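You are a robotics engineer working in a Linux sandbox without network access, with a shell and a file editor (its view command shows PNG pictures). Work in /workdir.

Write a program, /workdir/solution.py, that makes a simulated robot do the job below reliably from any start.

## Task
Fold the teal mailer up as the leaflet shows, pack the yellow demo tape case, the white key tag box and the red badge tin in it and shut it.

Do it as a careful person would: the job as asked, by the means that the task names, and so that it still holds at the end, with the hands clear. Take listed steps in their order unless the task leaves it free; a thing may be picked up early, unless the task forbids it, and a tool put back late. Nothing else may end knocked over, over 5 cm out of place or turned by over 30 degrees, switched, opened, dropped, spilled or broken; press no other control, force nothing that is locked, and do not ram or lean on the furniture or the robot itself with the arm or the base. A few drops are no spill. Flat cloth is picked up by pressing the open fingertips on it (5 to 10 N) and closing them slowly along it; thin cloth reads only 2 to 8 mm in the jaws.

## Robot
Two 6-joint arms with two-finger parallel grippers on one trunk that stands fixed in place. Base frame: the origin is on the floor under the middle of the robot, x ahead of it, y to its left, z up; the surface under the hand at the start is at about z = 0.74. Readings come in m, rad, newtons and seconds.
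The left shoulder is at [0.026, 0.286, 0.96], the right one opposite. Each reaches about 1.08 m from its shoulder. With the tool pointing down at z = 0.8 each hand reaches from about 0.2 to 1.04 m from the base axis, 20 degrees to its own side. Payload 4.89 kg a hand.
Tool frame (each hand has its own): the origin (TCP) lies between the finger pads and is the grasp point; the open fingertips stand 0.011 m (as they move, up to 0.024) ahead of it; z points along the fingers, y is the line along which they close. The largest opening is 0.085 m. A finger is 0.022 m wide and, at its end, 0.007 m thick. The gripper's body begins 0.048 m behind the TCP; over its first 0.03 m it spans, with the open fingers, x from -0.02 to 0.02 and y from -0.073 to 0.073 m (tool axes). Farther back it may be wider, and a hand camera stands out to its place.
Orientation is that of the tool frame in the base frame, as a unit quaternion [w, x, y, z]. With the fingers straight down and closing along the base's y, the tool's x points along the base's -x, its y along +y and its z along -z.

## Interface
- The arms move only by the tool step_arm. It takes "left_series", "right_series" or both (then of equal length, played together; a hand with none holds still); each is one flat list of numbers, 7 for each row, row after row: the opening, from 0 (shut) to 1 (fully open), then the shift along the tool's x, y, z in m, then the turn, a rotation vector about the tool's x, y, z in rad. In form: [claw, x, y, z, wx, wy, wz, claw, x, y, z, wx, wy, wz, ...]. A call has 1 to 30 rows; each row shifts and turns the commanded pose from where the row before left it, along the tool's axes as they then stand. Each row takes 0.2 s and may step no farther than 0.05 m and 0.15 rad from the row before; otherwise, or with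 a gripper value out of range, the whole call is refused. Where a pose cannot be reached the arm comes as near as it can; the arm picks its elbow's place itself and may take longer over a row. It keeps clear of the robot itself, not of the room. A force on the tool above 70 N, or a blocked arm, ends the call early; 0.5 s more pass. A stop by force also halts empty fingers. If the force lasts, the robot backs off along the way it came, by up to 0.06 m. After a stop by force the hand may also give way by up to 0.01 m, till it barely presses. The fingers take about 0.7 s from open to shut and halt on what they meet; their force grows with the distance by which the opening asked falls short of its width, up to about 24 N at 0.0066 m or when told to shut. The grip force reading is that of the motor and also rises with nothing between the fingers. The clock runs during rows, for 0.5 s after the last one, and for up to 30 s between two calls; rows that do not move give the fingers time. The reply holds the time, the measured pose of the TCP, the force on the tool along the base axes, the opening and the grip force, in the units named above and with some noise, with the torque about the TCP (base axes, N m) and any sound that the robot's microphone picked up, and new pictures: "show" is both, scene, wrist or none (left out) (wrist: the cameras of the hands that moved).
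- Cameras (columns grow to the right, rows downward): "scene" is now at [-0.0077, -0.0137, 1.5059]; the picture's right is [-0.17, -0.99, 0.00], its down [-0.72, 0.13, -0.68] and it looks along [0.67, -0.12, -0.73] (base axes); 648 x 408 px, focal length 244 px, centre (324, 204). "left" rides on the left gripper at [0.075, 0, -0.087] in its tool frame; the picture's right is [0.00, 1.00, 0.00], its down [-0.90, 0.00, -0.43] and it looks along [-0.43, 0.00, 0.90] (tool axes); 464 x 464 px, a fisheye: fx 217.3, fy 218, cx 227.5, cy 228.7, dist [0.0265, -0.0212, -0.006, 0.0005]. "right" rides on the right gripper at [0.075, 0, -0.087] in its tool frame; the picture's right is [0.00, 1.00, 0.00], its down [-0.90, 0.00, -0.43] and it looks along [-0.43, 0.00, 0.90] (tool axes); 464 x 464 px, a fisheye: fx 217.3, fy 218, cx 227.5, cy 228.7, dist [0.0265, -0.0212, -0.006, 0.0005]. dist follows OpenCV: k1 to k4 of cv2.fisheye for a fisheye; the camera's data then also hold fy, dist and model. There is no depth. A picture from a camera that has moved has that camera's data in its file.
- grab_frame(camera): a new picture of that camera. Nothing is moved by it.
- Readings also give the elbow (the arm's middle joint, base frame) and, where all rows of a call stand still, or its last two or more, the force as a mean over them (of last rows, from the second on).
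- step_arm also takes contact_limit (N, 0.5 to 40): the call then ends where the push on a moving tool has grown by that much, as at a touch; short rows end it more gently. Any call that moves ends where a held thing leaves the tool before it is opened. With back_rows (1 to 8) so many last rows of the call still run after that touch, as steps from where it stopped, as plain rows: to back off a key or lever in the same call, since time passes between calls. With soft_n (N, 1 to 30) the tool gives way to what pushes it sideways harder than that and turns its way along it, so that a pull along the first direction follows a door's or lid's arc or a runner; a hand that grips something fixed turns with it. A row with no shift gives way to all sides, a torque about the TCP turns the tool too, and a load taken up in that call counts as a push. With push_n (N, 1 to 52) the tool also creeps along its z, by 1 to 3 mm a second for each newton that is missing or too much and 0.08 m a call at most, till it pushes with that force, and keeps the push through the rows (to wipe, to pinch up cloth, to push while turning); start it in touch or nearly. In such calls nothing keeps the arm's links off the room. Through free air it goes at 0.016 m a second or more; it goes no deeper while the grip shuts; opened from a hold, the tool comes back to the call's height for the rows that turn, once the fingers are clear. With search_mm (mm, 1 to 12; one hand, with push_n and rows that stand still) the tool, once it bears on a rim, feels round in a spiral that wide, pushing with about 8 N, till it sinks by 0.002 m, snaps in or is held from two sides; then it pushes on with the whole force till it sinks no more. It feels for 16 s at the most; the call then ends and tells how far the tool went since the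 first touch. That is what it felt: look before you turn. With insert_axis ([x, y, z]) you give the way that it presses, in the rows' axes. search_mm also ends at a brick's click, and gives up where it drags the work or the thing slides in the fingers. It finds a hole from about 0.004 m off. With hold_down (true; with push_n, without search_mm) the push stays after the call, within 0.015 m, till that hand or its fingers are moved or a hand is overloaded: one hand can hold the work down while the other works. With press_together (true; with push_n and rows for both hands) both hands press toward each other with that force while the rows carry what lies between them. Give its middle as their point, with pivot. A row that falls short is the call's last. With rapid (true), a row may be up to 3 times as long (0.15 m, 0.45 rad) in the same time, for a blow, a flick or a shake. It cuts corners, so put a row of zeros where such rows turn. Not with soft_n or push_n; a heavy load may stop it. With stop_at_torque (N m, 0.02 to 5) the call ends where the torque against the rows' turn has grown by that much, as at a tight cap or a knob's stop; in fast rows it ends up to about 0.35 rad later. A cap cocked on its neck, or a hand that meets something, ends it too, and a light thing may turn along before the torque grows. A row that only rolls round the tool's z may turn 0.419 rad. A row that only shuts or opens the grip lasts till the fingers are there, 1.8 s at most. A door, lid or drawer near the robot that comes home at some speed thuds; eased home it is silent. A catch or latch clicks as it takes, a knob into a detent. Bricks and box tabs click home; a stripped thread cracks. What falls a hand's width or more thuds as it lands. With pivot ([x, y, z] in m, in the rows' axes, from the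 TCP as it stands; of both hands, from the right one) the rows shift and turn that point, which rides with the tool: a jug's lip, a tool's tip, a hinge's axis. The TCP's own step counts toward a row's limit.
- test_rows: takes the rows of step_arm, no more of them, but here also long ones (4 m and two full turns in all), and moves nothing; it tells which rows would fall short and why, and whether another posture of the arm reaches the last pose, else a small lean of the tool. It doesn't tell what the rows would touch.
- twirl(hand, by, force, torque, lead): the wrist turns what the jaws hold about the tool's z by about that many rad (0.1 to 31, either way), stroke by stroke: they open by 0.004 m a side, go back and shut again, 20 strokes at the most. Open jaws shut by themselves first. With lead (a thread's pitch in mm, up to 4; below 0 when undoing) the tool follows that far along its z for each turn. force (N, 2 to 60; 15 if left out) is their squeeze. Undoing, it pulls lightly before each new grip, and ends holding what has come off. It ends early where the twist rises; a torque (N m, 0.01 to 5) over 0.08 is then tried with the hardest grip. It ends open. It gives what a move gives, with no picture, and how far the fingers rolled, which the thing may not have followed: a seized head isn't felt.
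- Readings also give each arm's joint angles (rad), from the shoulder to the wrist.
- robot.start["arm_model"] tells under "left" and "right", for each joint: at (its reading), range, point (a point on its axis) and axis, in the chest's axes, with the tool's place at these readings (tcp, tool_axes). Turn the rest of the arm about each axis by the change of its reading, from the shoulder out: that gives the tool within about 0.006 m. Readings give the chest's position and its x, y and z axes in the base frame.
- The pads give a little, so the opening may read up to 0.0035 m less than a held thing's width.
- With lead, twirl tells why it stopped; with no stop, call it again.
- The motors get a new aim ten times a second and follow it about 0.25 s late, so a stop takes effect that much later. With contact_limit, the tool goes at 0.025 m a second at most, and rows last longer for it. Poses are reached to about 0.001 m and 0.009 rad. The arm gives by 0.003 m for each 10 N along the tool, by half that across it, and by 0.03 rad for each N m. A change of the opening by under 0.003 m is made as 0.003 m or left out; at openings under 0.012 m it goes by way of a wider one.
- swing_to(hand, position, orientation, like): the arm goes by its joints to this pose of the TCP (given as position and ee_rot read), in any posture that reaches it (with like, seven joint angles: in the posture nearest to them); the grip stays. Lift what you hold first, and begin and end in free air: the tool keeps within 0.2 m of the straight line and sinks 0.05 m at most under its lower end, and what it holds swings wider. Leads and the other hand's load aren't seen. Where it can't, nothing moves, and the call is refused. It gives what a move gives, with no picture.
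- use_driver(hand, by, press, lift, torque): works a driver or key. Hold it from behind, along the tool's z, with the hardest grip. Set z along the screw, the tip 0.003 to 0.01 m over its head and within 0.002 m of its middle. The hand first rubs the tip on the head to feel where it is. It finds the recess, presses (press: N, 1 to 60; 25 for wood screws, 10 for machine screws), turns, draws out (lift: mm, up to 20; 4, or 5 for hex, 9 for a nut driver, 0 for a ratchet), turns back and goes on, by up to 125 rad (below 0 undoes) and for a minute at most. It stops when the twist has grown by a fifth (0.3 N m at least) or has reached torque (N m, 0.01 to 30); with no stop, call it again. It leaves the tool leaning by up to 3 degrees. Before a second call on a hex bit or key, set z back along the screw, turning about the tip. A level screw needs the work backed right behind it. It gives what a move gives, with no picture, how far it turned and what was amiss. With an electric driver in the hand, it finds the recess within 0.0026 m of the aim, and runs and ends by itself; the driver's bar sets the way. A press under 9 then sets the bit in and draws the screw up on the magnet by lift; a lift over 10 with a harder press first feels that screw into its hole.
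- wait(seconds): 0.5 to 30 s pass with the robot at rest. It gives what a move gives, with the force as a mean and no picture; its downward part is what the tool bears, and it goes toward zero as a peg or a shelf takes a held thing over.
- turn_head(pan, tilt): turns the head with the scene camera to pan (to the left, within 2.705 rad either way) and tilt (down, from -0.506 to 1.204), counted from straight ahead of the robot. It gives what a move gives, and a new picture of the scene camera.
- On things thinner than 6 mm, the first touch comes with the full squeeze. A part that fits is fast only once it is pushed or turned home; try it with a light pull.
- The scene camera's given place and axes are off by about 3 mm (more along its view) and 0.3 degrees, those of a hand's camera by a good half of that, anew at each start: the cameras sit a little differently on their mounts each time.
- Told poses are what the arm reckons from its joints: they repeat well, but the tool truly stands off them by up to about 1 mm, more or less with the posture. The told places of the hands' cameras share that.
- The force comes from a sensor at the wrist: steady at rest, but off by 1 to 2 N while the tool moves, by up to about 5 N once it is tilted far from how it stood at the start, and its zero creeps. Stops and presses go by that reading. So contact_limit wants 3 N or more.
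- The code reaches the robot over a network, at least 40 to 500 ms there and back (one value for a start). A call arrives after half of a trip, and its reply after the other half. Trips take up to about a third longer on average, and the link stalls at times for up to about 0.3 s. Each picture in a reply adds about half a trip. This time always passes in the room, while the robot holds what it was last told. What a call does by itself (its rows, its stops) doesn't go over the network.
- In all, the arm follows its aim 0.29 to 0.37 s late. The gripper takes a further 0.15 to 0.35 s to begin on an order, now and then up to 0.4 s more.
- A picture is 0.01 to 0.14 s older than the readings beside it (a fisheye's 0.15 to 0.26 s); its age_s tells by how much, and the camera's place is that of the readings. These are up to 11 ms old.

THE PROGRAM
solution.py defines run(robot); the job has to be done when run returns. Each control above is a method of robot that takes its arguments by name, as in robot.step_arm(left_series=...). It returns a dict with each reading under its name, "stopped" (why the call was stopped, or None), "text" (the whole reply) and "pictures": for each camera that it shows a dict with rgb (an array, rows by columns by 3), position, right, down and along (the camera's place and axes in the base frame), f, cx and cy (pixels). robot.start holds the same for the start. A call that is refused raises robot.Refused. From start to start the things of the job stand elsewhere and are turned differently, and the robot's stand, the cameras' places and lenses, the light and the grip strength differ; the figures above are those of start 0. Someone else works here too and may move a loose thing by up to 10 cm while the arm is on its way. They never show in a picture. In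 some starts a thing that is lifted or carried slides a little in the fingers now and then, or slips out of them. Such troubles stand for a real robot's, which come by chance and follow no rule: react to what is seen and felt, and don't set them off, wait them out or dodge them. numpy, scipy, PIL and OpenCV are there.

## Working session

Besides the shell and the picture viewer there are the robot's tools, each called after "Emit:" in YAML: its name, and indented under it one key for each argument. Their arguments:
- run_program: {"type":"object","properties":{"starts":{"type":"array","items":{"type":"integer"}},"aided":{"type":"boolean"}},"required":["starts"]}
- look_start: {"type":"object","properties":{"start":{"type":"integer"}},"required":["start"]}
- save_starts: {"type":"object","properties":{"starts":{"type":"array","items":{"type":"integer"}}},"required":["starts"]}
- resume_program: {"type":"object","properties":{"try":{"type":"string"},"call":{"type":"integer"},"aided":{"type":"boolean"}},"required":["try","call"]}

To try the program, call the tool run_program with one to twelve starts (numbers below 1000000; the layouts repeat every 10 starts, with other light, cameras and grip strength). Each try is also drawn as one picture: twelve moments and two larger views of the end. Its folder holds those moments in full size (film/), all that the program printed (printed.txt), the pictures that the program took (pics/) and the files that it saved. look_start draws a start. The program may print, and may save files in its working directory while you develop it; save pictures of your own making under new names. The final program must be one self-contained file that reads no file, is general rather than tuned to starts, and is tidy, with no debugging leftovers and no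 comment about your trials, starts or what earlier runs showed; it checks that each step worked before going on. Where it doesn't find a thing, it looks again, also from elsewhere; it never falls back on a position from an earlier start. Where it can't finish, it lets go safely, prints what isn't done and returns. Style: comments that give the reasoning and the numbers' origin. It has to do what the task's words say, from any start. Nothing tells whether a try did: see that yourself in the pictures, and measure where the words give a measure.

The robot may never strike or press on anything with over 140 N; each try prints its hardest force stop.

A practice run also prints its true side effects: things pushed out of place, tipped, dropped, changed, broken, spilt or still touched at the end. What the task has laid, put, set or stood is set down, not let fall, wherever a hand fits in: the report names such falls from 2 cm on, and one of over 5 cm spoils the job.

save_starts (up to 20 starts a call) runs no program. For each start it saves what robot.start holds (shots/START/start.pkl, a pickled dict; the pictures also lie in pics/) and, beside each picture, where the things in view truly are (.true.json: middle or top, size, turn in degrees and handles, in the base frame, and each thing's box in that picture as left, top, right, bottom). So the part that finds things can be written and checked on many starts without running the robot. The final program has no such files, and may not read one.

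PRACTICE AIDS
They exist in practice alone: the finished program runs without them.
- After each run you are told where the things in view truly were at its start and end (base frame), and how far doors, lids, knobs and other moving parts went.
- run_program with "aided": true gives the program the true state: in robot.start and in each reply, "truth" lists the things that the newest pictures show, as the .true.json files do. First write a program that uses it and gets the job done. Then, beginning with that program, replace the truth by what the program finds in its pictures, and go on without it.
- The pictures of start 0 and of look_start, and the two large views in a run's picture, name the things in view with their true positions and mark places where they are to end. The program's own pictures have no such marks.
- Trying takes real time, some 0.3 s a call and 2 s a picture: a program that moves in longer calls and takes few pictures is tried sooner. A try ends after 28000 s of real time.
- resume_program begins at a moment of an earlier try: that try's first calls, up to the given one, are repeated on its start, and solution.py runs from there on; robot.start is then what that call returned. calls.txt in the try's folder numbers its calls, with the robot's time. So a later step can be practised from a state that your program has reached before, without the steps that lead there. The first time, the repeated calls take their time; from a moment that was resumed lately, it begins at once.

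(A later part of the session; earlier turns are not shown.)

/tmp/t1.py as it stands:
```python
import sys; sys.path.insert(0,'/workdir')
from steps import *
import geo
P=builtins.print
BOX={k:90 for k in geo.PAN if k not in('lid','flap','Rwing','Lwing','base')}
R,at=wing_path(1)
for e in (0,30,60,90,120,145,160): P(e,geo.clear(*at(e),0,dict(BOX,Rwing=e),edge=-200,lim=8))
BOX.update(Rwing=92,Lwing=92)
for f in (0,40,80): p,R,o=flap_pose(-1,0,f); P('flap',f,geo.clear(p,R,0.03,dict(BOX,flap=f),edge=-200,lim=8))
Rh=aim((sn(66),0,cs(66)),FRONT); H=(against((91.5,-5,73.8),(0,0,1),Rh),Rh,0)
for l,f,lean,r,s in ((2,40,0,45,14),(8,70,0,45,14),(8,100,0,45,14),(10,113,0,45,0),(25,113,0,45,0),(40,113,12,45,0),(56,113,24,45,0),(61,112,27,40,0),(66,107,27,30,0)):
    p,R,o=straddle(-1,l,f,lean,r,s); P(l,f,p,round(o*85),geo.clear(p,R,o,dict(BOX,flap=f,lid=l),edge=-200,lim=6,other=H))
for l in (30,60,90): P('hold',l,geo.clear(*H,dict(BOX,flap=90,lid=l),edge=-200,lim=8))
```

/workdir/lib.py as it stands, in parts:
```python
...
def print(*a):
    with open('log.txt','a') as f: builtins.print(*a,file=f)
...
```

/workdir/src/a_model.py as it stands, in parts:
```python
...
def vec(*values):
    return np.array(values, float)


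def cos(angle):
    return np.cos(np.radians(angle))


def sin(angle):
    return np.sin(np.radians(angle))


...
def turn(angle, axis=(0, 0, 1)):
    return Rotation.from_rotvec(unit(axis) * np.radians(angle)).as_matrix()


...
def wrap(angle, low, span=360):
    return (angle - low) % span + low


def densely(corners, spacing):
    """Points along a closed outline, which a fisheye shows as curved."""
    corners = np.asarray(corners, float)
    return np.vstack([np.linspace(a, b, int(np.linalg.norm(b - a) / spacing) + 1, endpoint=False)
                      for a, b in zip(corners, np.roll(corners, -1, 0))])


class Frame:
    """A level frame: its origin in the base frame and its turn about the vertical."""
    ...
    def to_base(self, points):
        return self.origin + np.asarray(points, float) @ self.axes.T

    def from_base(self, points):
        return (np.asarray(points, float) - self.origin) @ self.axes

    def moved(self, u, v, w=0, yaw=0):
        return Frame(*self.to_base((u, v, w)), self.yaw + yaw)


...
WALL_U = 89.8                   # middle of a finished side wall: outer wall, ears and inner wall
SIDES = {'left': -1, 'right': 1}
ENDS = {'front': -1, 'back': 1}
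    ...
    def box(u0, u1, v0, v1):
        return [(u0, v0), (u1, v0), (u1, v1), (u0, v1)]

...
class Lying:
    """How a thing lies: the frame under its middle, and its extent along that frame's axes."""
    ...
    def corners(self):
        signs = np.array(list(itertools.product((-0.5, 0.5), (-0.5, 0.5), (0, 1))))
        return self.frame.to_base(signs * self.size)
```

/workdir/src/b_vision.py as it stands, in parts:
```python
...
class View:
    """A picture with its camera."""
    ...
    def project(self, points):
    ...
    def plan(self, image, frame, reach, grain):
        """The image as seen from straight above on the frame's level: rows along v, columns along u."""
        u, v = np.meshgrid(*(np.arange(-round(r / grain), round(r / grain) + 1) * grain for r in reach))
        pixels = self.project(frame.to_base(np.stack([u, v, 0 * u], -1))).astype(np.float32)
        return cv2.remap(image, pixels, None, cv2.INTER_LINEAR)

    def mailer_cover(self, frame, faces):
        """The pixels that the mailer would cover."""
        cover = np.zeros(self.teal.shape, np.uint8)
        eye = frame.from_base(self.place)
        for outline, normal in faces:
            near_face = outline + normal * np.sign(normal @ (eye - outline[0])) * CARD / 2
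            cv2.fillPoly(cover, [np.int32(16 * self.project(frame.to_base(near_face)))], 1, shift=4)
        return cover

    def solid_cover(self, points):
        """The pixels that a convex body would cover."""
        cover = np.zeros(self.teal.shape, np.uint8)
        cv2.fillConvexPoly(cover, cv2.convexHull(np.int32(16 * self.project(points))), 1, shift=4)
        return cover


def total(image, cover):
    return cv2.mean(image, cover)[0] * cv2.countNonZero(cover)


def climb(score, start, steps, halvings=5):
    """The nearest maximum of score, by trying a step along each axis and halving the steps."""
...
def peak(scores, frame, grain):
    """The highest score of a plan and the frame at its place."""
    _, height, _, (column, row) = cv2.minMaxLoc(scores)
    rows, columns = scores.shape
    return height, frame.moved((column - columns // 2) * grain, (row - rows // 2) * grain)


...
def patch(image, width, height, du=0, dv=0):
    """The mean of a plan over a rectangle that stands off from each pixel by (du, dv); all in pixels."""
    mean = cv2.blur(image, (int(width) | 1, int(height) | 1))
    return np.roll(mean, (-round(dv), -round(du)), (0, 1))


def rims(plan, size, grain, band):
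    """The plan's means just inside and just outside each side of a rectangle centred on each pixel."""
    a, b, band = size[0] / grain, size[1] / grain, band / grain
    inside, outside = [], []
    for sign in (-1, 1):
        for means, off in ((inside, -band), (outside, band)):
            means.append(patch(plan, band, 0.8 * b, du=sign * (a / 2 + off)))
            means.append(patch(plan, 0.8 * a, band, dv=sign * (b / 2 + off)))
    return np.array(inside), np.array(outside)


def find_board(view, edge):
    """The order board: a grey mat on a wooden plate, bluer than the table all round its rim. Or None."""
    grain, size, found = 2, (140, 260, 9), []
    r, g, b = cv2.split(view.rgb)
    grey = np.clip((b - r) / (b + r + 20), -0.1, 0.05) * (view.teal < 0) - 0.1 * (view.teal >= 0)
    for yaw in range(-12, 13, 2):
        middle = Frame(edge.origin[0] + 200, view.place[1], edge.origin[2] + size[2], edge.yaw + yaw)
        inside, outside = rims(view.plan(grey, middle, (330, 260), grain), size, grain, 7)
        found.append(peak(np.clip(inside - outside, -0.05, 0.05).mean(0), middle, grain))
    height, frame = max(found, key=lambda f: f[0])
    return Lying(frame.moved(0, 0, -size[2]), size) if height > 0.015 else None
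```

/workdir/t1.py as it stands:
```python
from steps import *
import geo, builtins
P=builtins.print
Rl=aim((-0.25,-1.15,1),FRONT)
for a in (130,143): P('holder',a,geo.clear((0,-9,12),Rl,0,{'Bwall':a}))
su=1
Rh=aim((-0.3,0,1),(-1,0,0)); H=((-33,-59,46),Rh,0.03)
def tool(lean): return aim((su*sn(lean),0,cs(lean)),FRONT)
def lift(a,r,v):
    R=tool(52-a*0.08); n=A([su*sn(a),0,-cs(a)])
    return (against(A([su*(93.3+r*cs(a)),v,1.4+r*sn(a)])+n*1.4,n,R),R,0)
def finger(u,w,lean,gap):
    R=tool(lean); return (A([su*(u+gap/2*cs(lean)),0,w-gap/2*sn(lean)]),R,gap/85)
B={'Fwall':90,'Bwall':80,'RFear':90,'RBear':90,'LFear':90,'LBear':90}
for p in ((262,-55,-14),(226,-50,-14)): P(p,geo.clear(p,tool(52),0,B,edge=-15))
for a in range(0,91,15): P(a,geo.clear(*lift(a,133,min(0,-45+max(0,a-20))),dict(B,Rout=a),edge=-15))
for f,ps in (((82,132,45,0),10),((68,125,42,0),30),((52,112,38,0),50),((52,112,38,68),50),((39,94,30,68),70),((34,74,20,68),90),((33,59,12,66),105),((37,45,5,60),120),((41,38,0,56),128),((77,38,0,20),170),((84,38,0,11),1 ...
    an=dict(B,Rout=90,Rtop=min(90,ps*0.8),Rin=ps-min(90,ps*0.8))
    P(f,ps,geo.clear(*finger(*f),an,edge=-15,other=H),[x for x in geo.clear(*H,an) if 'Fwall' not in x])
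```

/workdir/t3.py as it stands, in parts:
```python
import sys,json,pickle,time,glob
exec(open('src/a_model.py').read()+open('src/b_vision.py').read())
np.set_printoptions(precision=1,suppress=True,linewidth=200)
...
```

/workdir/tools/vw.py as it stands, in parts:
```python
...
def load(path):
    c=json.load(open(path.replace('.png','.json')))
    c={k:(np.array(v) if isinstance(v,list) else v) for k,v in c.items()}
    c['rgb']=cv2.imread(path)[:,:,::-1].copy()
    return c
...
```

View /workdir/pics/s.png

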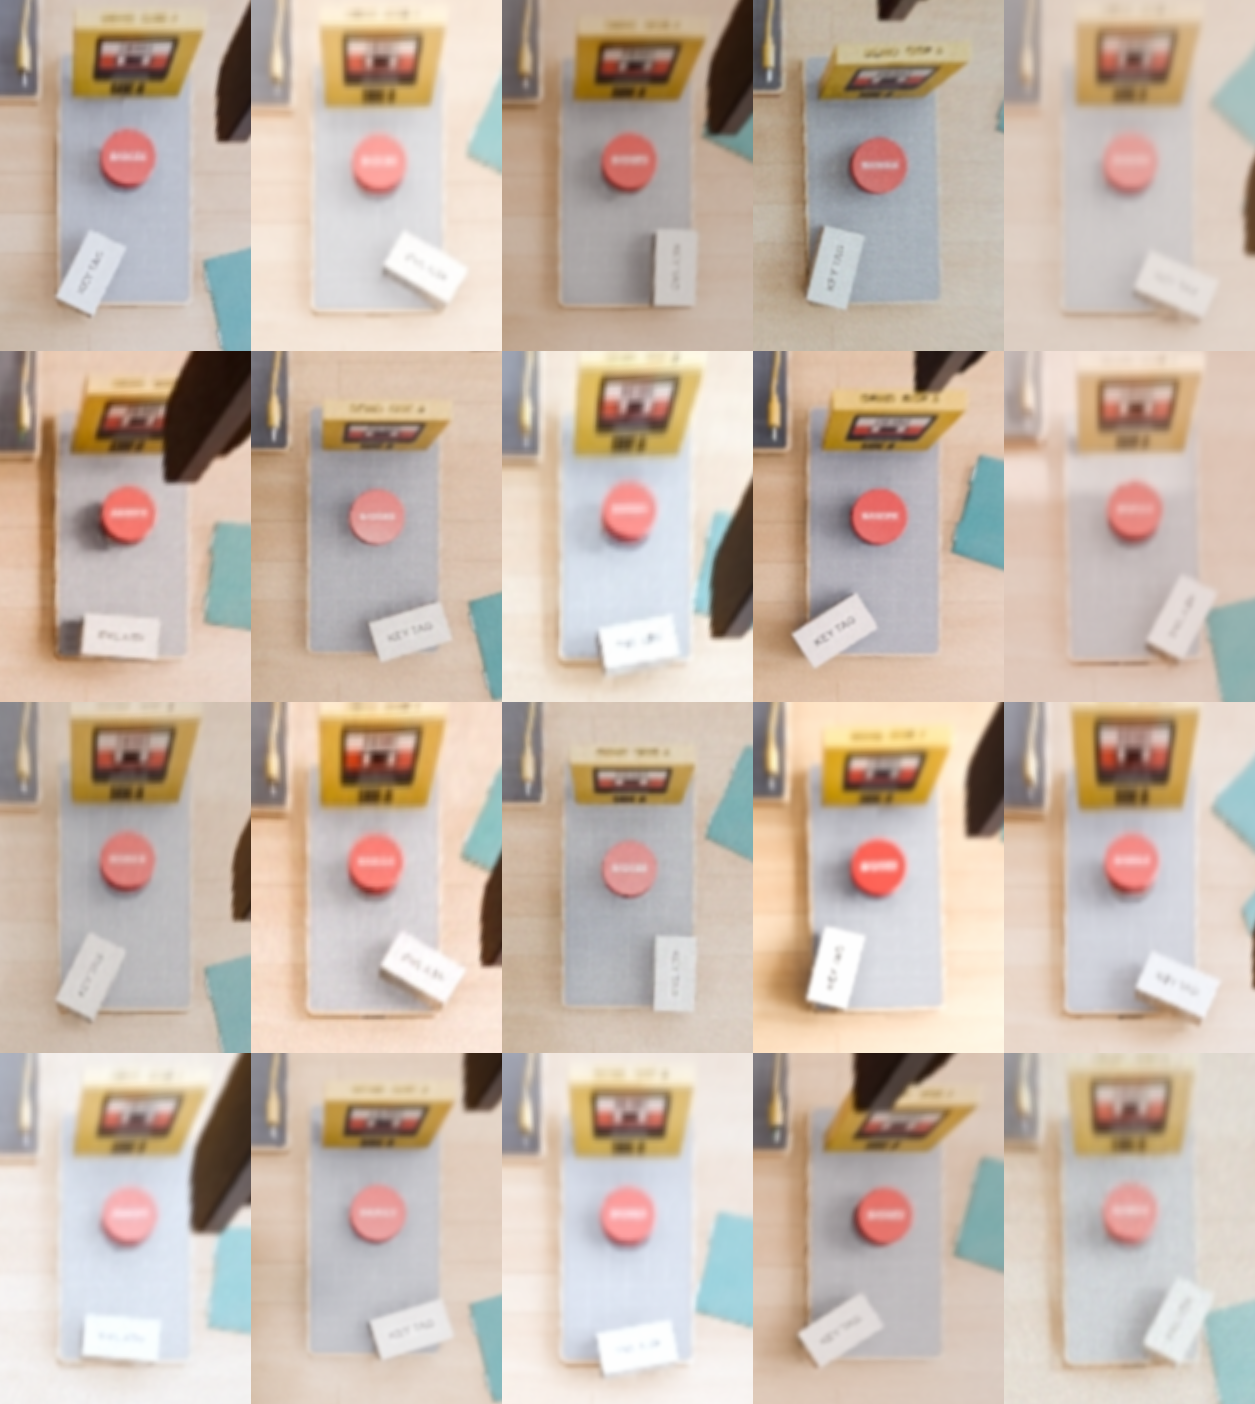

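```bash
cd /workdir && python - <<'E'
s=open('src/b_vision.py').read()
s=s[:s.index('def rims(')]
a=s.index('    def solid_cover'); b=s.index('def total(')
s=s[:a].rstrip()+'\n\n\n'+s[b:]
s+='''def rims(plan, size, grain, band):
    """The plan's means just inside and just outside a rectangle centred on each pixel.

    The sides come in the order -u, -v, +u, +v."""
    a, b, band = size[0] / grain, size[1] / grain, band / grain
    inside, outside = [], []
    for sign in (-1, 1):
        for means, off in ((inside, -band), (outside, band)):
            means.append(patch(plan, band, 0.8 * b, du=sign * (a / 2 + off)))
            means.append(patch(plan, 0.8 * a, band, dv=sign * (b / 2 + off)))
    return np.array(inside), np.array(outside)


def find_board(view, edge):
    """The order board, a grey mat that is bluer than the table round it, or None.

    Things may hide its far end, so only its near two thirds are matched."""
    grain, part, found = 2, (BOARD[0], 170), []
    r, g, b = cv2.split(view.rgb)
    grey = np.where(view.teal < 0, np.clip((b - r) / (b + r + 20), -0.1, 0.05), -0.1)
    for yaw in range(-12, 13, 2):
        middle = Frame(edge.origin[0] + 170, view.place[1], edge.origin[2] + BOARD[2], edge.yaw + yaw)
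        inside, outside = rims(view.plan(grey, middle, (330, 220), grain), part, grain, 7)
        steps = np.clip(inside - outside, 0, 0.1)[:3]
        found.append(peak(np.cbrt(steps.prod(0)), middle, grain))
    height, frame = max(found, key=lambda f: f[0])
    return Lying(frame.moved(0, (BOARD[1] - part[1]) / 2, -BOARD[2]), BOARD) if height > 0.015 else None


def find_by_colour(view, colour, area, reach, poses):
    """The best match of a coloured body to a blob of its colour: (overlap from 0 to 1, Lying).

    poses lists the ways in which it can lie: its extent and the points that span its coloured part. Labels
    break the colour up, so a blob counts with all that it encloses."""
    grain = 1.5
    mask = np.uint8(view.plan(colour, area, reach, grain) > 0)
    known = view.plan(view.known, area, reach, grain)
    mask = cv2.morphologyEx(mask, cv2.MORPH_CLOSE, np.ones((5, 5)))
    blobs = sorted(cv2.findContours(mask, cv2.RETR_EXTERNAL, cv2.CHAIN_APPROX_SIMPLE)[0], key=cv2.contourArea)
    eye, centre = area.from_base(view.place), vec(*mask.shape[::-1]) // 2

    def cover(points, x):
        points = points @ turn(x[2]).T + (x[0], x[1], 0)
        shadow = eye[:2] + (points - eye)[:, :2] * (eye[2] / (eye[2] - points[:, 2:]))
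        hull = cv2.convexHull(np.int32(16 * (shadow / grain + centre)))
        return cv2.fillConvexPoly(np.zeros_like(mask), hull, 1, shift=4)

    best = 0, None
    for blob in blobs[-4:]:
        filled = cv2.fillConvexPoly(np.zeros_like(mask), cv2.convexHull(blob), 1)
        if filled.sum() * grain ** 2 < 400:
            continue
        gain = np.where(filled > 0, 1, -known).astype(np.float32)
        middle = (np.argwhere(filled).mean(0)[::-1] - centre) * grain
        for size, points in poses:
            foot = middle + (eye[:2] - middle) * points[:, 2].mean() / eye[2]
            yaw = max(range(-90, 90, 10), key=lambda a: total(gain, cover(points, (*foot, a))))
            x, _ = climb(lambda x: total(gain, cover(points, x)), (*foot, yaw), (6, 6, 6), 4)
            model = cover(points, x) * np.maximum(known, filled)
            overlap = np.sum(model * filled) / np.sum(np.maximum(model, filled))
            if overlap > best[0]:
                best = overlap, Lying(area.moved(x[0], x[1], 0, x[2]), size)
    return best


def block(size):
    return size, Lying(Frame(0, 0, 0, 0), size).corners()


def find_case(view, area, reach):
    r, g, b = cv2.split(view.rgb)
    length, height, thickness = CASE
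    poses = [block((length, thickness, height)), block((length, height, thickness))]
    return find_by_colour(view, (g - b) - np.abs(r - g) - 22, area, reach, poses)


def find_tin(view, area, reach):
    """Only the tin's lid, the upper half of it, is red."""
    r, g, b = cv2.split(view.rgb)
    width, height = TIN[1:]
    ring = [(width / 2 * cos(a), width / 2 * sin(a)) for a in range(0, 360, 15)]
    flat = np.array([(x, y, z) for x, y in ring for z in (height / 2, height)])
    on_edge = np.array([(x, y, z + width / 2) for x, z in ring for y in (-height / 4, height / 4)])
    poses = [(TIN, flat), ((width, height, width), on_edge)]
    return find_by_colour(view, r - g - 1.5 * np.abs(g - b) - 45, area, reach, poses)


def key_box_scores(plan, size, grain):
    """How much a rectangle round each pixel looks like the key box's top: 1 for a clear case.

    White is hard to tell from a bright table by colour alone. What marks the top is a step on every side, an
    even, colourless and bright margin within them, and the dark lettering in its middle."""
    inside, outside = rims(plan, size, grain, 2.5)
    white = inside.mean(0)
    steps = np.sqrt(np.clip(np.linalg.norm(inside - outside, axis=-1) / 45, 0, 1)).mean(0)
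    uneven = np.linalg.norm(inside - white, axis=-1).mean(0) / 45
    tinted = np.clip(np.ptp(white, axis=-1) - 18, 0, None) / 30
    dull = np.clip(outside[..., 2].mean(0) + 12 - white[..., 2], 0, None) / 30
    lettering = np.clip((white - patch(plan, 36 / grain, 6 / grain))[..., 1] / 15, 0, 1)
    return steps - uneven - tinted - dull + 0.2 * lettering


def find_key_box(view, area, reach):
    length, width, height = KEY_BOX

    def search(size, around, reach, grain, yaws):
        found = []
        for yaw in yaws:
            top = around.moved(0, 0, size[2], yaw)
            scores = key_box_scores(view.plan(view.rgb, top, (reach + 45, reach + 45), grain), size, grain)
            cut = int(45 / grain)
            score, frame = peak(scores[cut:-cut, cut:-cut], top, grain)
            found.append((score, Lying(frame.moved(0, 0, -size[2]), size)))
        return max(found, key=lambda f: f[0])

    rough = [search(size, area, max(reach), 2, range(-90, 90, 6))[1] for size in (KEY_BOX, (length, height, width))]
    return max((search(r.size, r.frame, 6, 0.5, range(-5, 6)) for r in rough), key=lambda f: f[0])

'''
open('src/b_vision.py','w').write(s)
s=open('src/a_model.py').read()
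s=s.replace("SIDES = {","""CASE, KEY_BOX, TIN, BOARD = (109, 69, 17), (74, 40, 17), (54, 54, 18), (140, 260, 9)
SIDES = {""")
open('src/a_model.py','w').write(s)
E
cat > t4.py <<'E'
import sys,json,pickle,time,glob
exec(open('src/a_model.py').read()+open('src/b_vision.py').read())
np.set_printoptions(precision=0,suppress=True,linewidth=200)
for s in range(20):
  T={}
  for k in (s,(s+10)%20):
   for cn in ('scene','left','right'):
    for t in json.load(open(f'shots/{k}/pics/000_{cn}.true.json'))['things']: T.setdefault(t['name'],t)
  st=pickle.load(open(f'shots/{s}/start.pkl','rb')); V={k:View(p) for k,p in st['pictures'].items()}
  c=1000*(vec(*T['order board']['centre']) if 'order board' in T else vec(*T['red badge tin']['centre'])-[0.01,0,0])
  b=find_board(V['left'],Frame(c[0]-200,0,740,-90))
  print(s,None if b is None else np.r_[b.frame.origin[:2]-c[:2],b.frame.yaw+90],end=' | ')
  for n,f in (('yellow demo tape case',find_case),('red badge tin',find_tin),('white key tag box',find_key_box)):
    t0=time.time(); q,l=f(V['left'],Frame(c[0]+30,c[1],749,-90),(200,240)); t=T[n]
    print('%.2f'%q,l and (np.r_[l.frame.origin[:2]-1000*vec(*t['centre'][:2]),wrap(l.frame.yaw-t['yaw'],-90,180)*(f!=find_tin)],l.size[2]),'%.1fs'%(time.time()-t0),end=' | ')
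  print()
E
python t4.py | sed 's/array//g'
```

```text
0 [ 5. -1.  0.] | 0.88 (([27., -4., -4.]), 17) 0.0s | 0.92 (([ 2., -1., -0.]), 18) 0.0s | 1.16 (([ 2., -2.,  3.]), 17) 3.1s | 
1 [212. 176.  -2.] | 0.48 (([-7., 24., 73.]), 69) 0.0s | 0.92 (([-18.,  -1.,  -0.]), 54) 0.0s | 0.98 (([-3., -2.,  1.]), 17) 2.8s | 
2 [ 4. -1.  2.] | 0.48 (([ 9., 12., 48.]), 69) 0.0s | 0.94 (([ 0., -1., -0.]), 18) 0.0s | 1.03 (([-0., -1.,  0.]), 17) 3.7s | 
3 [220. 186.  -4.] | 0.89 (([-2.,  3.,  2.]), 69) 0.0s | 0.94 (([-2.,  1., -0.]), 18) 0.0s | 1.13 (([-2.,  1.,  0.]), 17) 3.0s | 
4 [214. 180.  -2.] | 0.09 (([-39.,  39.,  87.]), 69) 0.1s | 0.80 (([-17.,   4.,  -0.]), 54) 0.1s | 0.81 (([-2., -1.,  1.]), 17) 2.6s | 
5 [217. 178.  -2.] | 0.30 (([-10.,  39.,  70.]), 69) 0.0s | 0.96 (([-2., -1., -0.]), 18) 0.1s | 1.12 (([-1., -1.,  0.]), 17) 2.8s | 
6 [213. 179.  -2.] | 0.19 (([-30.,  34.,  74.]), 69) 0.0s | 0.92 (([-3.,  1., -0.]), 18) 0.0s | 1.10 (([-1.,  1.,  0.]), 17) 2.5s | 
7 [216. 176.  -4.] | 0.87 (([-8.,  0.,  8.]), 69) 0.0s | 0.87 (([-1.,  1., -0.]), 18) 0.0s | 1.03 (([-1., -1.,  1.]), 17) 2.8s | 
8 [215. 159.   0.] | 0.88 (([-5.,  4.,  0.]), 69) 0.0s | 0.97 (([-2.,  1., -0.]), 18) 0.0s | 1.17 (([-2.,  1.,  0.]), 17) 2.8s | 
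9 [ 6. -5.  4.] | 0.00 None 0.0s | 0.92 (([-1., -5., -0.]), 18) 0.1s | 1.01 (([-0., -5.,  0.]), 17) 3.7s | 
10 [216. 183.   2.] | 0.43 (([-21.,  37., -83.]), 69) 0.1s | 0.91 (([-14.,   0.,  -0.]), 54) 0.1s | 1.05 (([-1., -2.,  0.]), 17) 3.2s | 
11 [216. 180.  -2.] | 0.91 (([26.,  1.,  0.]), 17) 0.0s | 0.97 (([-2.,  2., -0.]), 18) 0.0s | 1.10 (([-2.,  1.,  1.]), 17) 3.1s | 
12 [213. 188.   6.] | 0.25 (([-67.,  33., -84.]), 69) 0.0s | 0.90 (([-5., -2., -0.]), 18) 0.0s | 1.00 (([-3., -1.,  0.]), 17) 2.5s | 
13 [221. 182.  -6.] | 0.95 (([-3.,  1., -1.]), 69) 0.0s | 0.97 (([-3.,  0., -0.]), 18) 0.0s | 1.16 (([-3., -2., -3.]), 17) 2.9s | 
14 [215. 177.  -2.] | 0.49 (([ 13.,  37., -78.]), 69) 0.0s | 0.91 (([-2., -2., -0.]), 18) 0.1s | 1.03 (([-2., -2.,  1.]), 17) 2.6s | 
15 [214. 176.  -2.] | 0.34 (([-14., -40.,  63.]), 69) 0.0s | 0.84 (([-13.,   2.,  -0.]), 54) 0.0s | 0.89 (([-2., -2.,  0.]), 17) 2.8s | 
16 [217. 157.   0.] | 0.31 (([-11.,  30.,  65.]), 69) 0.0s | 0.92 (([ 3.,  0., -0.]), 18) 0.0s | 1.02 (([ 2., -0.,  0.]), 17) 2.6s | 
17 [215. 178.  -2.] | 0.46 (([-7., 26., 74.]), 69) 0.0s | 0.90 (([-14.,   0.,  -0.]), 54) 0.0s | 0.96 (([-2., -0.,  0.]), 17) 2.6s | 
18 [218. 178.  -4.] | 0.33 (([19., 20., 54.]), 69) 0.1s | 0.96 (([ 0., -3., -0.]), 18) 0.0s | 1.09 (([-2., -2.,  1.]), 17) 2.6s | 
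19 [ 4. -0.  4.] | 0.32 (([-71.,  36., -86.]), 69) 0.0s | 0.83 (([-1.,  2., -0.]), 18) 0.0s | 0.97 (([-1., -3., -1.]), 17) 3.3s | 
```

```bash
cd /workdir && cat > t5.py <<'E'
import sys,json,pickle,time,glob
exec(open('src/a_model.py').read()+open('src/b_vision.py').read())
np.set_printoptions(precision=0,suppress=True,linewidth=200)
out=[]
for s in range(20):
  T={}
  for k in (s,(s+10)%20):
   for cn in ('scene','left','right'):
    for t in json.load(open(f'shots/{k}/pics/000_{cn}.true.json'))['things']: T.setdefault(t['name'],t)
  st=pickle.load(open(f'shots/{s}/start.pkl','rb')); v=View(st['pictures']['left'])
  c=1000*vec(*T['yellow demo tape case']['centre'])
  col=lambda p: v.rgb[tuple(np.int32(v.project(c+p)[::-1].round()))]
  print(s,col((-8,48,0)),col((-8,-48,0)),col((0,45,35)),col((-100,120,-43)),end=' | ' if s%2==0 else '\n')
  r,g,b=cv2.split(v.rgb); F=Frame(c[0]+30,c[1],749,-90)
  im=v.plan(v.rgb,F,(125,100),1)[::-1].clip(0,255).astype(np.uint8)
  m=v.plan((g-b)-0.4*(r-g)-33,F,(125,100),1)[::-1]>0
  cv2.drawContours(im,cv2.findContours(np.uint8(m),cv2.RETR_LIST,1)[0],-1,(0,0,255),1); out.append(im)
cv2.imwrite('pics/s.png',np.vstack([np.hstack(out[i:i+5]) for i in range(0,20,5)])[:,:,::-1])
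E
python t5.py
```

```text
0 [181. 143.  47.] [183. 148.  66.] [222. 207. 179.] [209. 188. 172.] | 1 [224. 186. 119.] [229. 189. 114.] [254. 241. 221.] [244. 224. 207.]
2 [164. 119.  29.] [168. 122.  39.] [203. 182. 153.] [194. 166. 143.] | 3 [160. 128.  42.] [169. 137.  73.] [207. 194. 156.] [193. 175. 156.]
4 [207. 171. 121.] [208. 172. 121.] [233. 218. 200.] [221. 203. 189.] | 5 [182. 126.  24.] [42. 26. 15.] [240. 212. 176.] [233. 196. 172.]
6 [177. 133.  50.] [186. 143.  75.] [229. 204. 165.] [200. 166. 137.] | 7 [216. 182.  97.] [221. 190. 110.] [252. 246. 225.] [242. 227. 211.]
8 [184. 139.  37.] [197. 152.  63.] [232. 200. 141.] [208. 171. 139.] | 9 [221. 195. 168.] [215. 174. 122.] [246. 229. 216.] [223. 196. 180.]
10 [187. 146.  69.] [190. 148.  74.] [226. 212. 192.] [207. 188. 171.] | 11 [220. 165.  56.] [223. 172.  82.] [254. 234. 207.] [246. 212. 187.]
12 [185. 144.  66.] [189. 151.  75.] [223. 208. 185.] [203. 177. 154.] | 13 [216. 165.  33.] [224. 172.  60.] [255. 235. 182.] [253. 214. 176.]
14 [205. 163.  86.] [210. 165.  87.] [241. 228. 211.] [233. 211. 195.] | 15 [218. 188. 132.] [221. 188. 120.] [251. 247. 237.] [241. 234. 228.]
16 [181. 139.  50.] [185. 146.  74.] [235. 217. 188.] [213. 185. 162.] | 17 [222. 188. 110.] [220. 190. 118.] [250. 244. 229.] [244. 229. 218.]
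18 [187. 142.  55.] [189. 148.  72.] [43. 24. 12.] [220. 191. 169.] | 19 [207. 178. 122.] [208. 181. 129.] [226. 220. 204.] [226. 214. 202.]
```

View /workdir/pics/s.png

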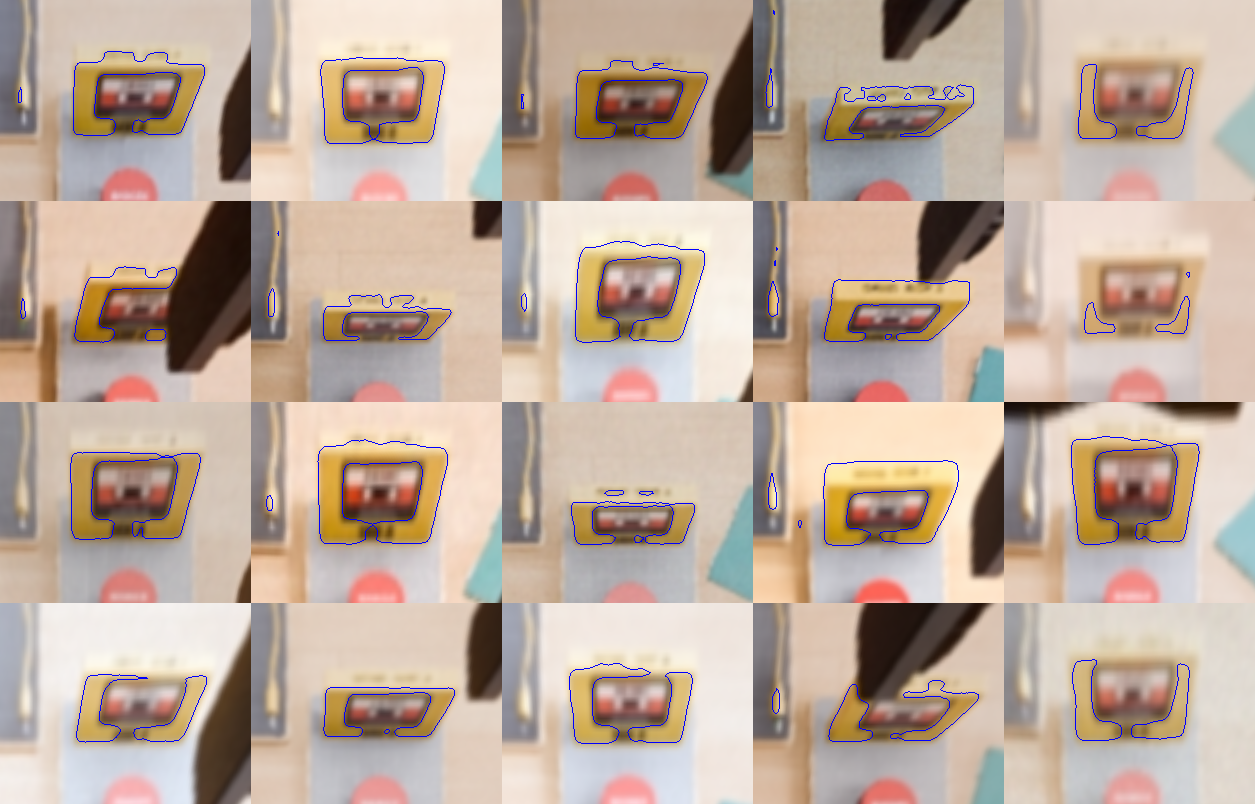

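```bash
cd /workdir && python - <<'E'
s=open('src/b_vision.py').read()
a=s.index('def find_board('); b=s.index('def key_box_scores(')
s=s[:a]+'''def find_board(view, near):
    """The order board under the frame `near`: a grey mat that is bluer than the table round it. Or None.

    Things may hide its far end, so only its near two thirds are matched."""
    grain, part, found = 2, (BOARD[0], 170), []
    r, g, b = cv2.split(view.rgb)
    grey = np.where(view.teal < 0, np.clip((b - r) / (b + r + 20), -0.1, 0.05), -0.1)
    for yaw in range(-12, 13, 2):
        middle = near.moved(0, -40, BOARD[2], yaw)
        inside, outside = rims(view.plan(grey, middle, (170, 220), grain), part, grain, 7)
        steps = np.clip(inside - outside, 0, 0.1)[:3]
        found.append(peak(np.cbrt(steps.prod(0))[50:-50, 45:-45], middle, grain))
    height, frame = max(found, key=lambda f: f[0])
    return Lying(frame.moved(0, (BOARD[1] - part[1]) / 2, -BOARD[2]), BOARD) if height > 0.015 else None


class Coloured:
    """A thing that is found by its colour.

    poses maps each extent that it can lie with to the points that span its coloured part, and to those of a
    face that glare may bleach, if there is one. fill is the share of that part that labels leave coloured."""

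    def __init__(self, name, colour, poses, fill):
        self.name, self.colour, self.poses, self.fill = name, colour, poses, fill

    def covers(self, view, lying):
        return [view.solid_cover(lying.frame.to_base(points)) for points in self.poses[lying.size]]

    def fit(self, views, lying, yaws=(0,)):
        gains = [np.where(self.colour(view), 1, -0.3 * view.known).astype(np.float32) for view in views]

        def score(x):
            moved = Lying(lying.frame.moved(x[0], x[1], 0, x[2]), lying.size)
            return sum(weight * total(gain, cover) for view, gain in zip(views, gains)
                       for weight, cover in zip((1, -0.7), self.covers(view, moved)))

        x, height = max((climb(score, (0, 0, yaw), (8, 8, 8)) for yaw in yaws), key=lambda f: f[1])
        return height, Lying(lying.frame.moved(x[0], x[1], 0, x[2]), lying.size)

    def certainty(self, view, lying):
        """1 where the outline is filled with the colour, and none of it lies just outside."""
        mask, (body, *bleached) = self.colour(view), self.covers(view, lying)
        rim = np.ones((max(5, int(np.sqrt(body.sum()) / 2)),) * 2)
        sure = (body > sum(bleached)) & (view.known > 0)
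        within = np.sum(mask * cv2.dilate(body, np.ones((3, 3)))) / (np.sum(mask * cv2.dilate(body, rim)) + 20)
        return min(within, np.sum(mask & sure) / (self.fill * sure.sum() + 20))

    def search(self, views, area, reach):
        grain, level = 3, area.moved(0, 0, 20)
        seen = sum(view.plan(np.float32(self.colour(view)), level, reach, grain) for view in views)
        rough = peak(cv2.GaussianBlur(seen, (0, 0), 20 / grain), area, grain)[1]
        _, lying = max((self.fit(views, Lying(rough, size), range(-90, 90, 30)) for size in self.poses),
                       key=lambda f: f[0])
        return max(self.certainty(view, lying) for view in views), lying

    def refine(self, views, lying):
        """The last view decides; the others settle what cannot be seen in it."""
        _, lying = self.fit(views, lying)
        return self.certainty(views[-1], lying), lying


def yellow(view):
    """Haze pales the case, but leaves its green 35 levels further above its blue than the table's."""
    r, g, b = cv2.split(view.rgb)
    wood = (g > np.percentile(g, 70)) & (r > b + 5)
    return (g - b > (np.median((g - b)[wood]) if wood.any() else 20) + 20) & (g - b > 0.8 * (r - g)) & (r > g - 25)


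def red(view):
    """The tin's lid scores 75 or more by this measure; the floor, the reddest wood, scores 30."""
    r, g, b = cv2.split(view.rgb)
    return r - g - 1.5 * np.abs(g - b) > 45


def case_poses():
    def face(a, b, height):
        return densely([(-a / 2, -b / 2, height), (a / 2, -b / 2, height), (a / 2, b / 2, height),
                        (-a / 2, b / 2, height)], 30)

    length, height, thickness = CASE
    standing = length, thickness, height
    return {standing: (np.vstack([face(length, thickness, 0), face(*standing)]), face(*standing)),
            CASE: (np.vstack([face(length, height, 0), face(*CASE)]),)}


def tin_poses():
    """Only the tin's lid, the upper half of it, is red."""
    width, height = TIN[1:]
    ring = [(width / 2 * cos(a), width / 2 * sin(a)) for a in range(0, 360, 15)]
    return {TIN: (np.array([(x, y, z) for x, y in ring for z in (height / 2, height)]),),
            (width, height, width): (np.array([(x, y, z + width / 2) for x, z in ring for y in (-4, 4)]),)}


class White:
    """The key box. White is hard to tell from a bright table, so it is found by the look of its top."""
    name = 'white key tag box'

    @staticmethod
    def scores(plan, size, grain):
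        """How much a rectangle round each pixel looks like that top: 1 for a clear case.

        It has a step on every side, within them an even, colourless and bright margin, and dark lettering."""
        inside, outside = rims(plan, size, grain, 2.5)
        white = inside.mean(0)
        steps = np.sqrt(np.clip(np.linalg.norm(inside - outside, axis=-1) / 45, 0, 1)).mean(0)
        uneven = np.linalg.norm(inside - white, axis=-1).mean(0) / 45
        tinted = np.clip(white.max(-1) - white.min(-1) - 18, 0, None) / 30
        dull = np.clip(outside[..., 2].mean(0) + 12 - white[..., 2], 0, None) / 30
        lettering = np.clip((white - patch(plan, 36 / grain, 6 / grain))[..., 1] / 15, 0, 1)
        return steps - uneven - tinted - dull + 0.2 * lettering

    def scan(self, view, lying, reach, grain, yaws):
        found, size, cut = [], lying.size, int(45 / grain)
        for yaw in yaws:
            top = lying.frame.moved(0, 0, size[2], yaw)
            scores = self.scores(view.plan(view.rgb, top, (reach + 45, reach + 45), grain), size, grain)
            score, frame = peak(scores[cut:-cut, cut:-cut], top, grain)
            found.append((score, Lying(frame.moved(0, 0, -size[2]), size)))
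        return max(found, key=lambda f: f[0])

    def search(self, views, area, reach):
        on_side = KEY_BOX[0], KEY_BOX[2], KEY_BOX[1]
        found = []
        for view, (size, doubt) in itertools.product(views, ((KEY_BOX, 0), (on_side, 0.15))):
            rough = self.scan(view, Lying(area, size), max(reach), 2.5, range(-90, 90, 7))[1]
            score, lying = self.refine([view], rough)
            found.append((score - doubt, lying))
        return max(found, key=lambda f: f[0])

    def refine(self, views, lying):
        return self.scan(views[-1], lying, 10, 0.5, range(-7, 8))


THINGS = (Coloured('yellow demo tape case', yellow, case_poses(), fill=0.4), White(),
          Coloured('red badge tin', red, tin_poses(), fill=0.75))

'''
s=s.replace('''        return cover


def total(''','''        return cover

    def solid_cover(self, points):
        """The pixels that a convex body would cover."""
        hull = cv2.convexHull(np.int32(16 * self.project(points)))
        return cv2.fillConvexPoly(np.zeros(self.teal.shape, np.uint8), hull, 1, shift=4)


def total(''')
open('src/b_vision.py','w').write(s)
E
cat > t4.py <<'E'
import sys,json,pickle,time,glob
exec(open('src/a_model.py').read()+open('src/b_vision.py').read())
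np.set_printoptions(precision=0,suppress=True,linewidth=200)
for s in range(20):
  T={}
  for k in (s,(s+10)%20):
   for cn in ('scene','left','right'):
    for t in json.load(open(f'shots/{k}/pics/000_{cn}.true.json'))['things']: T.setdefault(t['name'],t)
  st=pickle.load(open(f'shots/{s}/start.pkl','rb')); V={k:View(p) for k,p in st['pictures'].items()}
  c=1000*(vec(*T['order board']['centre']) if 'order board' in T else vec(*T['red badge tin']['centre'])-[0.01,0,0])
  b=find_board(V['left'],Frame(c[0]+10,c[1]+20,740,-90))
  print(s,None if b is None else np.r_[b.frame.origin[:2]-c[:2],b.frame.yaw+90],end=' | ')
  for th in THINGS:
    t0=time.time(); q,l=th.search([V['left']],Frame(c[0]+30,c[1],749,-90),(200,240)); t=T[th.name]
    print('%.2f'%q,l and (np.r_[l.frame.origin[:2]-1000*vec(*t['centre'][:2]),wrap(l.frame.yaw-t['yaw'],-90,180)*('tin' not in th.name)],l.size[2]),'%.1fs'%(time.time()-t0),end=' | ')
  print()
E
python t4.py | sed 's/array//g'
```

```text
0 [ 6. -3. -2.] | 0.93 (([30., -3.,  2.]), 17) 0.3s | 1.16 (([ 2., -2.,  4.]), 17) 2.1s | 0.96 (([ 4., -0.,  0.]), 18) 0.2s | 
1 [ 2. -1.  2.] | 0.96 (([22., -3.,  0.]), 17) 0.4s | 0.98 (([-3., -2.,  0.]), 17) 1.9s | 0.95 (([-18.,  -2.,  -0.]), 54) 0.2s | 
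2 [ 4. -1.  2.] | 0.93 (([27., -3.,  0.]), 17) 0.3s | 1.03 (([-1., -1.,  0.]), 17) 2.0s | 0.97 (([-1.,  0., -0.]), 18) 0.2s | 
3 [-2.  3.  2.] | 0.98 (([ 2., -2.,  0.]), 69) 0.3s | 1.14 (([-2.,  1.,  0.]), 17) 2.0s | 0.98 (([-2.,  2., -0.]), 18) 0.2s | 
4 [2. 1. 2.] | 0.96 (([-1., -2.,  3.]), 69) 0.3s | 0.81 (([-2., -1.,  1.]), 17) 1.9s | 0.85 (([-18.,   3.,   0.]), 54) 0.1s | 
5 [ 4. -3. -2.] | 0.88 (([21., 19., -8.]), 17) 0.2s | 1.12 (([-1., -1.,  0.]), 17) 1.9s | 0.96 (([-2., -1.,  0.]), 18) 0.2s | 
6 [2. 1. 2.] | 0.97 (([ 2., -2., -0.]), 69) 0.3s | 1.09 (([-1.,  1., -1.]), 17) 2.2s | 0.97 (([-1.,  1., -0.]), 18) 0.3s | 
7 [-2. -7. -6.] | 0.96 (([ 3., -1., -1.]), 69) 0.3s | 1.03 (([-1., -1.,  1.]), 17) 3.2s | 0.93 (([ 2., -1., -0.]), 18) 0.2s | 
8 [1. 2. 0.] | 0.91 (([ 16.,  -6., -12.]), 17) 0.3s | 1.16 (([-2.,  1.,  0.]), 17) 1.9s | 0.98 (([-2.,  1., -0.]), 18) 0.1s | 
9 [ 5. -6.  4.] | 0.96 (([ 4., -5.,  0.]), 69) 0.3s | 1.02 (([ 0., -5.,  0.]), 17) 1.9s | 0.95 (([-14.,  -3.,  -0.]), 54) 0.2s | 
10 [ 3. -2.  0.] | 0.97 (([ 4., -1., -1.]), 69) 0.3s | 1.05 (([-0., -2.,  0.]), 17) 2.3s | 0.96 (([-12.,   0.,  -0.]), 54) 0.2s | 
11 [2. 1. 2.] | 0.94 (([ 2.,  2., -2.]), 69) 0.3s | 1.09 (([-3.,  1.,  0.]), 17) 1.9s | 0.95 (([-2.,  2., -0.]), 18) 0.1s | 
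12 [ 1. -2.  0.] | 0.97 (([-1., -2., -0.]), 69) 0.3s | 1.01 (([-3., -2.,  0.]), 17) 1.9s | 0.96 (([-4., -2., -0.]), 18) 0.2s | 
13 [-1.  0.  0.] | 0.91 (([24., -1.,  1.]), 17) 0.3s | 1.16 (([-3., -1.,  2.]), 17) 2.2s | 0.97 (([-4.,  0., -0.]), 18) 0.2s | 
14 [ 4. -1.  2.] | 0.92 (([ 2., -1., -3.]), 69) 0.3s | 1.03 (([-1., -3.,  1.]), 17) 2.4s | 0.95 (([-2., -1., -0.]), 18) 0.1s | 
15 [ 3. -2.  0.] | 0.96 (([ 1., -4.,  0.]), 69) 0.3s | 0.89 (([-2., -2.,  0.]), 17) 2.3s | 0.85 (([-15.,   0.,  -0.]), 54) 0.1s | 
16 [6. 1. 2.] | 0.98 (([ 8., -2.,  0.]), 69) 0.4s | 1.03 (([ 2., -0.,  0.]), 17) 2.3s | 0.97 (([ 4., -0., -0.]), 18) 0.2s | 
17 [-1. -4. -4.] | 0.96 (([24., -1.,  0.]), 17) 0.6s | 0.96 (([-2., -1.,  0.]), 17) 2.8s | 0.95 (([-14.,   2.,  -0.]), 54) 0.2s | 
18 [ 1. -2.  0.] | 0.96 (([ 2., -4.,  2.]), 69) 0.3s | 1.09 (([-2., -2.,  0.]), 17) 2.5s | 0.96 (([ 0., -2., -0.]), 18) 0.2s | 
19 [ 4. -3.  2.] | 0.96 (([27.,  0., -0.]), 17) 0.3s | 0.97 (([-1., -3.,  0.]), 17) 1.9s | 0.94 (([-14.,   0.,   0.]), 54) 0.1s | 
```

```bash
cd /workdir && for s in 0 4 8; do grep -m1 -A4 '^table' runs/033_start$s/log.txt | cut -c1-140; grep -o 'box \[.*' runs/033_start$s/log.txt | head -30 | sed 's/box //; s/ tilt.*//; s/ yaw//; s/\. */ /g' | uniq | tr '\n' ';'; echo; done; grep -h -i -o '.\{60\}short.\{100\}' runs/*/log.txt runs/*/printed.txt | head -3; grep -h -o 'stopped in row.*' runs/*/log.txt | sed 's/row [0-9]*//; s/(left hand)//; s/(right hand)//' | cut -c1-70 | sort | uniq -c | sort -rn | head; python -c "
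import pickle;s=pickle.load(open('shots/0/start.pkl','rb'));print(s.keys());print(s['arm_model']['left']['point'][0],s['arm_model']['right']['point'][0],s['chest position'])"; grep -h test_rows -r t1.py bak | head -2
```

```text
table 0.42102581882281953 -0.11658713412816724
#6 l [-138.4   21.3    0.9] F [-0.9  0.2 -0.8] | r [163.2 -48.5   0.3] F [0.5 1.7 2.8] 
#7 l [-158.6   76.6  111. ] F [-0.4 -0.7 -0.9] | r [159.2  76.5 109.8] F [-0.1  0.3 -0.5] 
   #8  box [-4. -0.  2.] yaw -90.0 tilt 0
#9 l [ -20.3 -115.7   14.9] F [-1.7 -0.5 -0.5] | r [109.4 279.9  17.5] F [-0.5 -0.7  1.7] 
[-4 -0 2 ] -90 0;[-3 -3 1 ] -88 0;[-3 -4 1 ] -88 0;[-3 -4 2 ] -88 0;[-2 -1 1 ] -89 0;[-2 -1 2 ] -89 0;[-1 2 1 ] -90 0;[-1 3 2 ] -90 0;[-1 0 2 ] -90 0;[0 0 2 ] -90 0;[0 1 2 ] -90 0;[0 0 2 ] -90 0;[ 1 -0 1 ] -90 0;[ 1 -0 2 ] -90 0;[0 0 2 ] -90 0;[ 1 -0 3 ] -90 0;
table 0.11717403585241826 -0.01653866665477821
#12 l [-142.   -14.2    0.6] F [-0.8  2.6  3.9] | r [153.6  75.5   0.3] F [-2.4 -0.   2.2] 
#13 l [-159.3   76.8  110.3] F [-0.1  0.  -0.3] | r [159.2  76.  110.1] F [-0.8 -0.4 -1. ] 
   #14  box [-4. -1.  2.] yaw -90.0 tilt 0
#15 l [ -21. -115.   14.] F [ 2.3 -0.9  2.8] | r [109.3 279.5  17.6] F [-2.8 -0.9  0.1] 
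[ 82 2 -50 4   2 ] -107 0;[-4 -1 2 ] -90 0;[-3 -4 1 ] -88 0;[-3 -4 2 ] -88 0;[-2 -1 1 ] -90 0;[-2 -1 2 ] -90 0;[-1 7 1 ] -91 0;[-1 7 2 ] -91 0;[-2 1 2 ] -90 0;[-1 -1 2 ] -90 0;[0 1 2 ] -90 0;[-0 -1 2 ] -90 0;[0 0 2 ] -90 0;[-0 -1 2 ] -90 0;[0 0 2 ] -90 0;[-0 -1 2 ] -90 0;[ 1 -0 2 ] -90 0;[0 0 2 ] -90 0;[-1 0 2 ] -90 0;
table 0.021639179839333167 -0.716586855851002
#6 l [-120.   -89.     0.7] F [-0.2  0.5  0.8] | r [177.4  -4.7  -0.3] F [-1.5  2.6  3.6] 
#7 l [-158.9   77.4  110.5] F [-0.5  0.2  0.3] | r [159.2  76.  109.7] F [0.7 0.5 0.1] 
   #8  box [-3.  0.  2.] yaw -90.0 tilt 0
#9 l [ -19.9 -114.7   15. ] F [0.2 1.3 0.9] | r [109.9 279.8  17.9] F [ 0.8  1.  -0.2] 
[-3 0 2 ] -90 0;[-4 -4 1 ] -88 0;[-4 -4 2 ] -88 0;[-4 -1 1 ] -89 0;[-4 -1 2 ] -89 0;[-3 2 1 ] -90 0;[-3 2 2 ] -90 0;[-4 1 2 ] -90 0;[-0 -1 2 ] -90 0;[0 1 2 ] -90 0;[0 0 2 ] -90 0;[-0 -1 2 ] -90 0;[-0 0 2 ] -90 0;[-0 -1 2 ] -90 0;[0 0 2 ] -90 0;[-1 0 2 ] -90 0;[0 0 2 ] -90 0;[0 0 3 ] -90 0;[0 0 2 ] -90 0;[0 0 1 ] -90 0;[0 0 2 ] -90 0;[-0 -1 2 ] -90 0;[0 0 2 ] -90 0;[-1 0 2 ] -90 0;
     37 stopped in  : the force on the tool changed by as much as was asked; t
      4 stopped in  : the held thing left the tool; the commanded pose is now 
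      2 stopped in  : the force on the tool passed its limit at 70 N (the read
      1 stopped in  : the force on the tool passed its limit at 80 N (the read
      1 stopped in  : the force on the tool passed its limit at 77 N (the read
dict_keys(['stopped', 'text', 'clock', 'left_position', 'left_ee_rot', 'left_contact_force', 'left_torque', 'left_finger_gap', 'left_grip_force', 'left_joint angles', 'left_elbow', 'right_position', 'right_ee_rot', 'right_contact_force', 'right_torque', 'right_finger_gap', 'right_grip_force', 'right_joint angles', 'right_elbow', 'chest position', 'chest axes', 'head pan, tilt', 'pictures', 'arm_model'])
[0.06, 0.42, 0.0] [0.06, -0.42, 0.0] [-0.0, -0.0001, 0.96]
```

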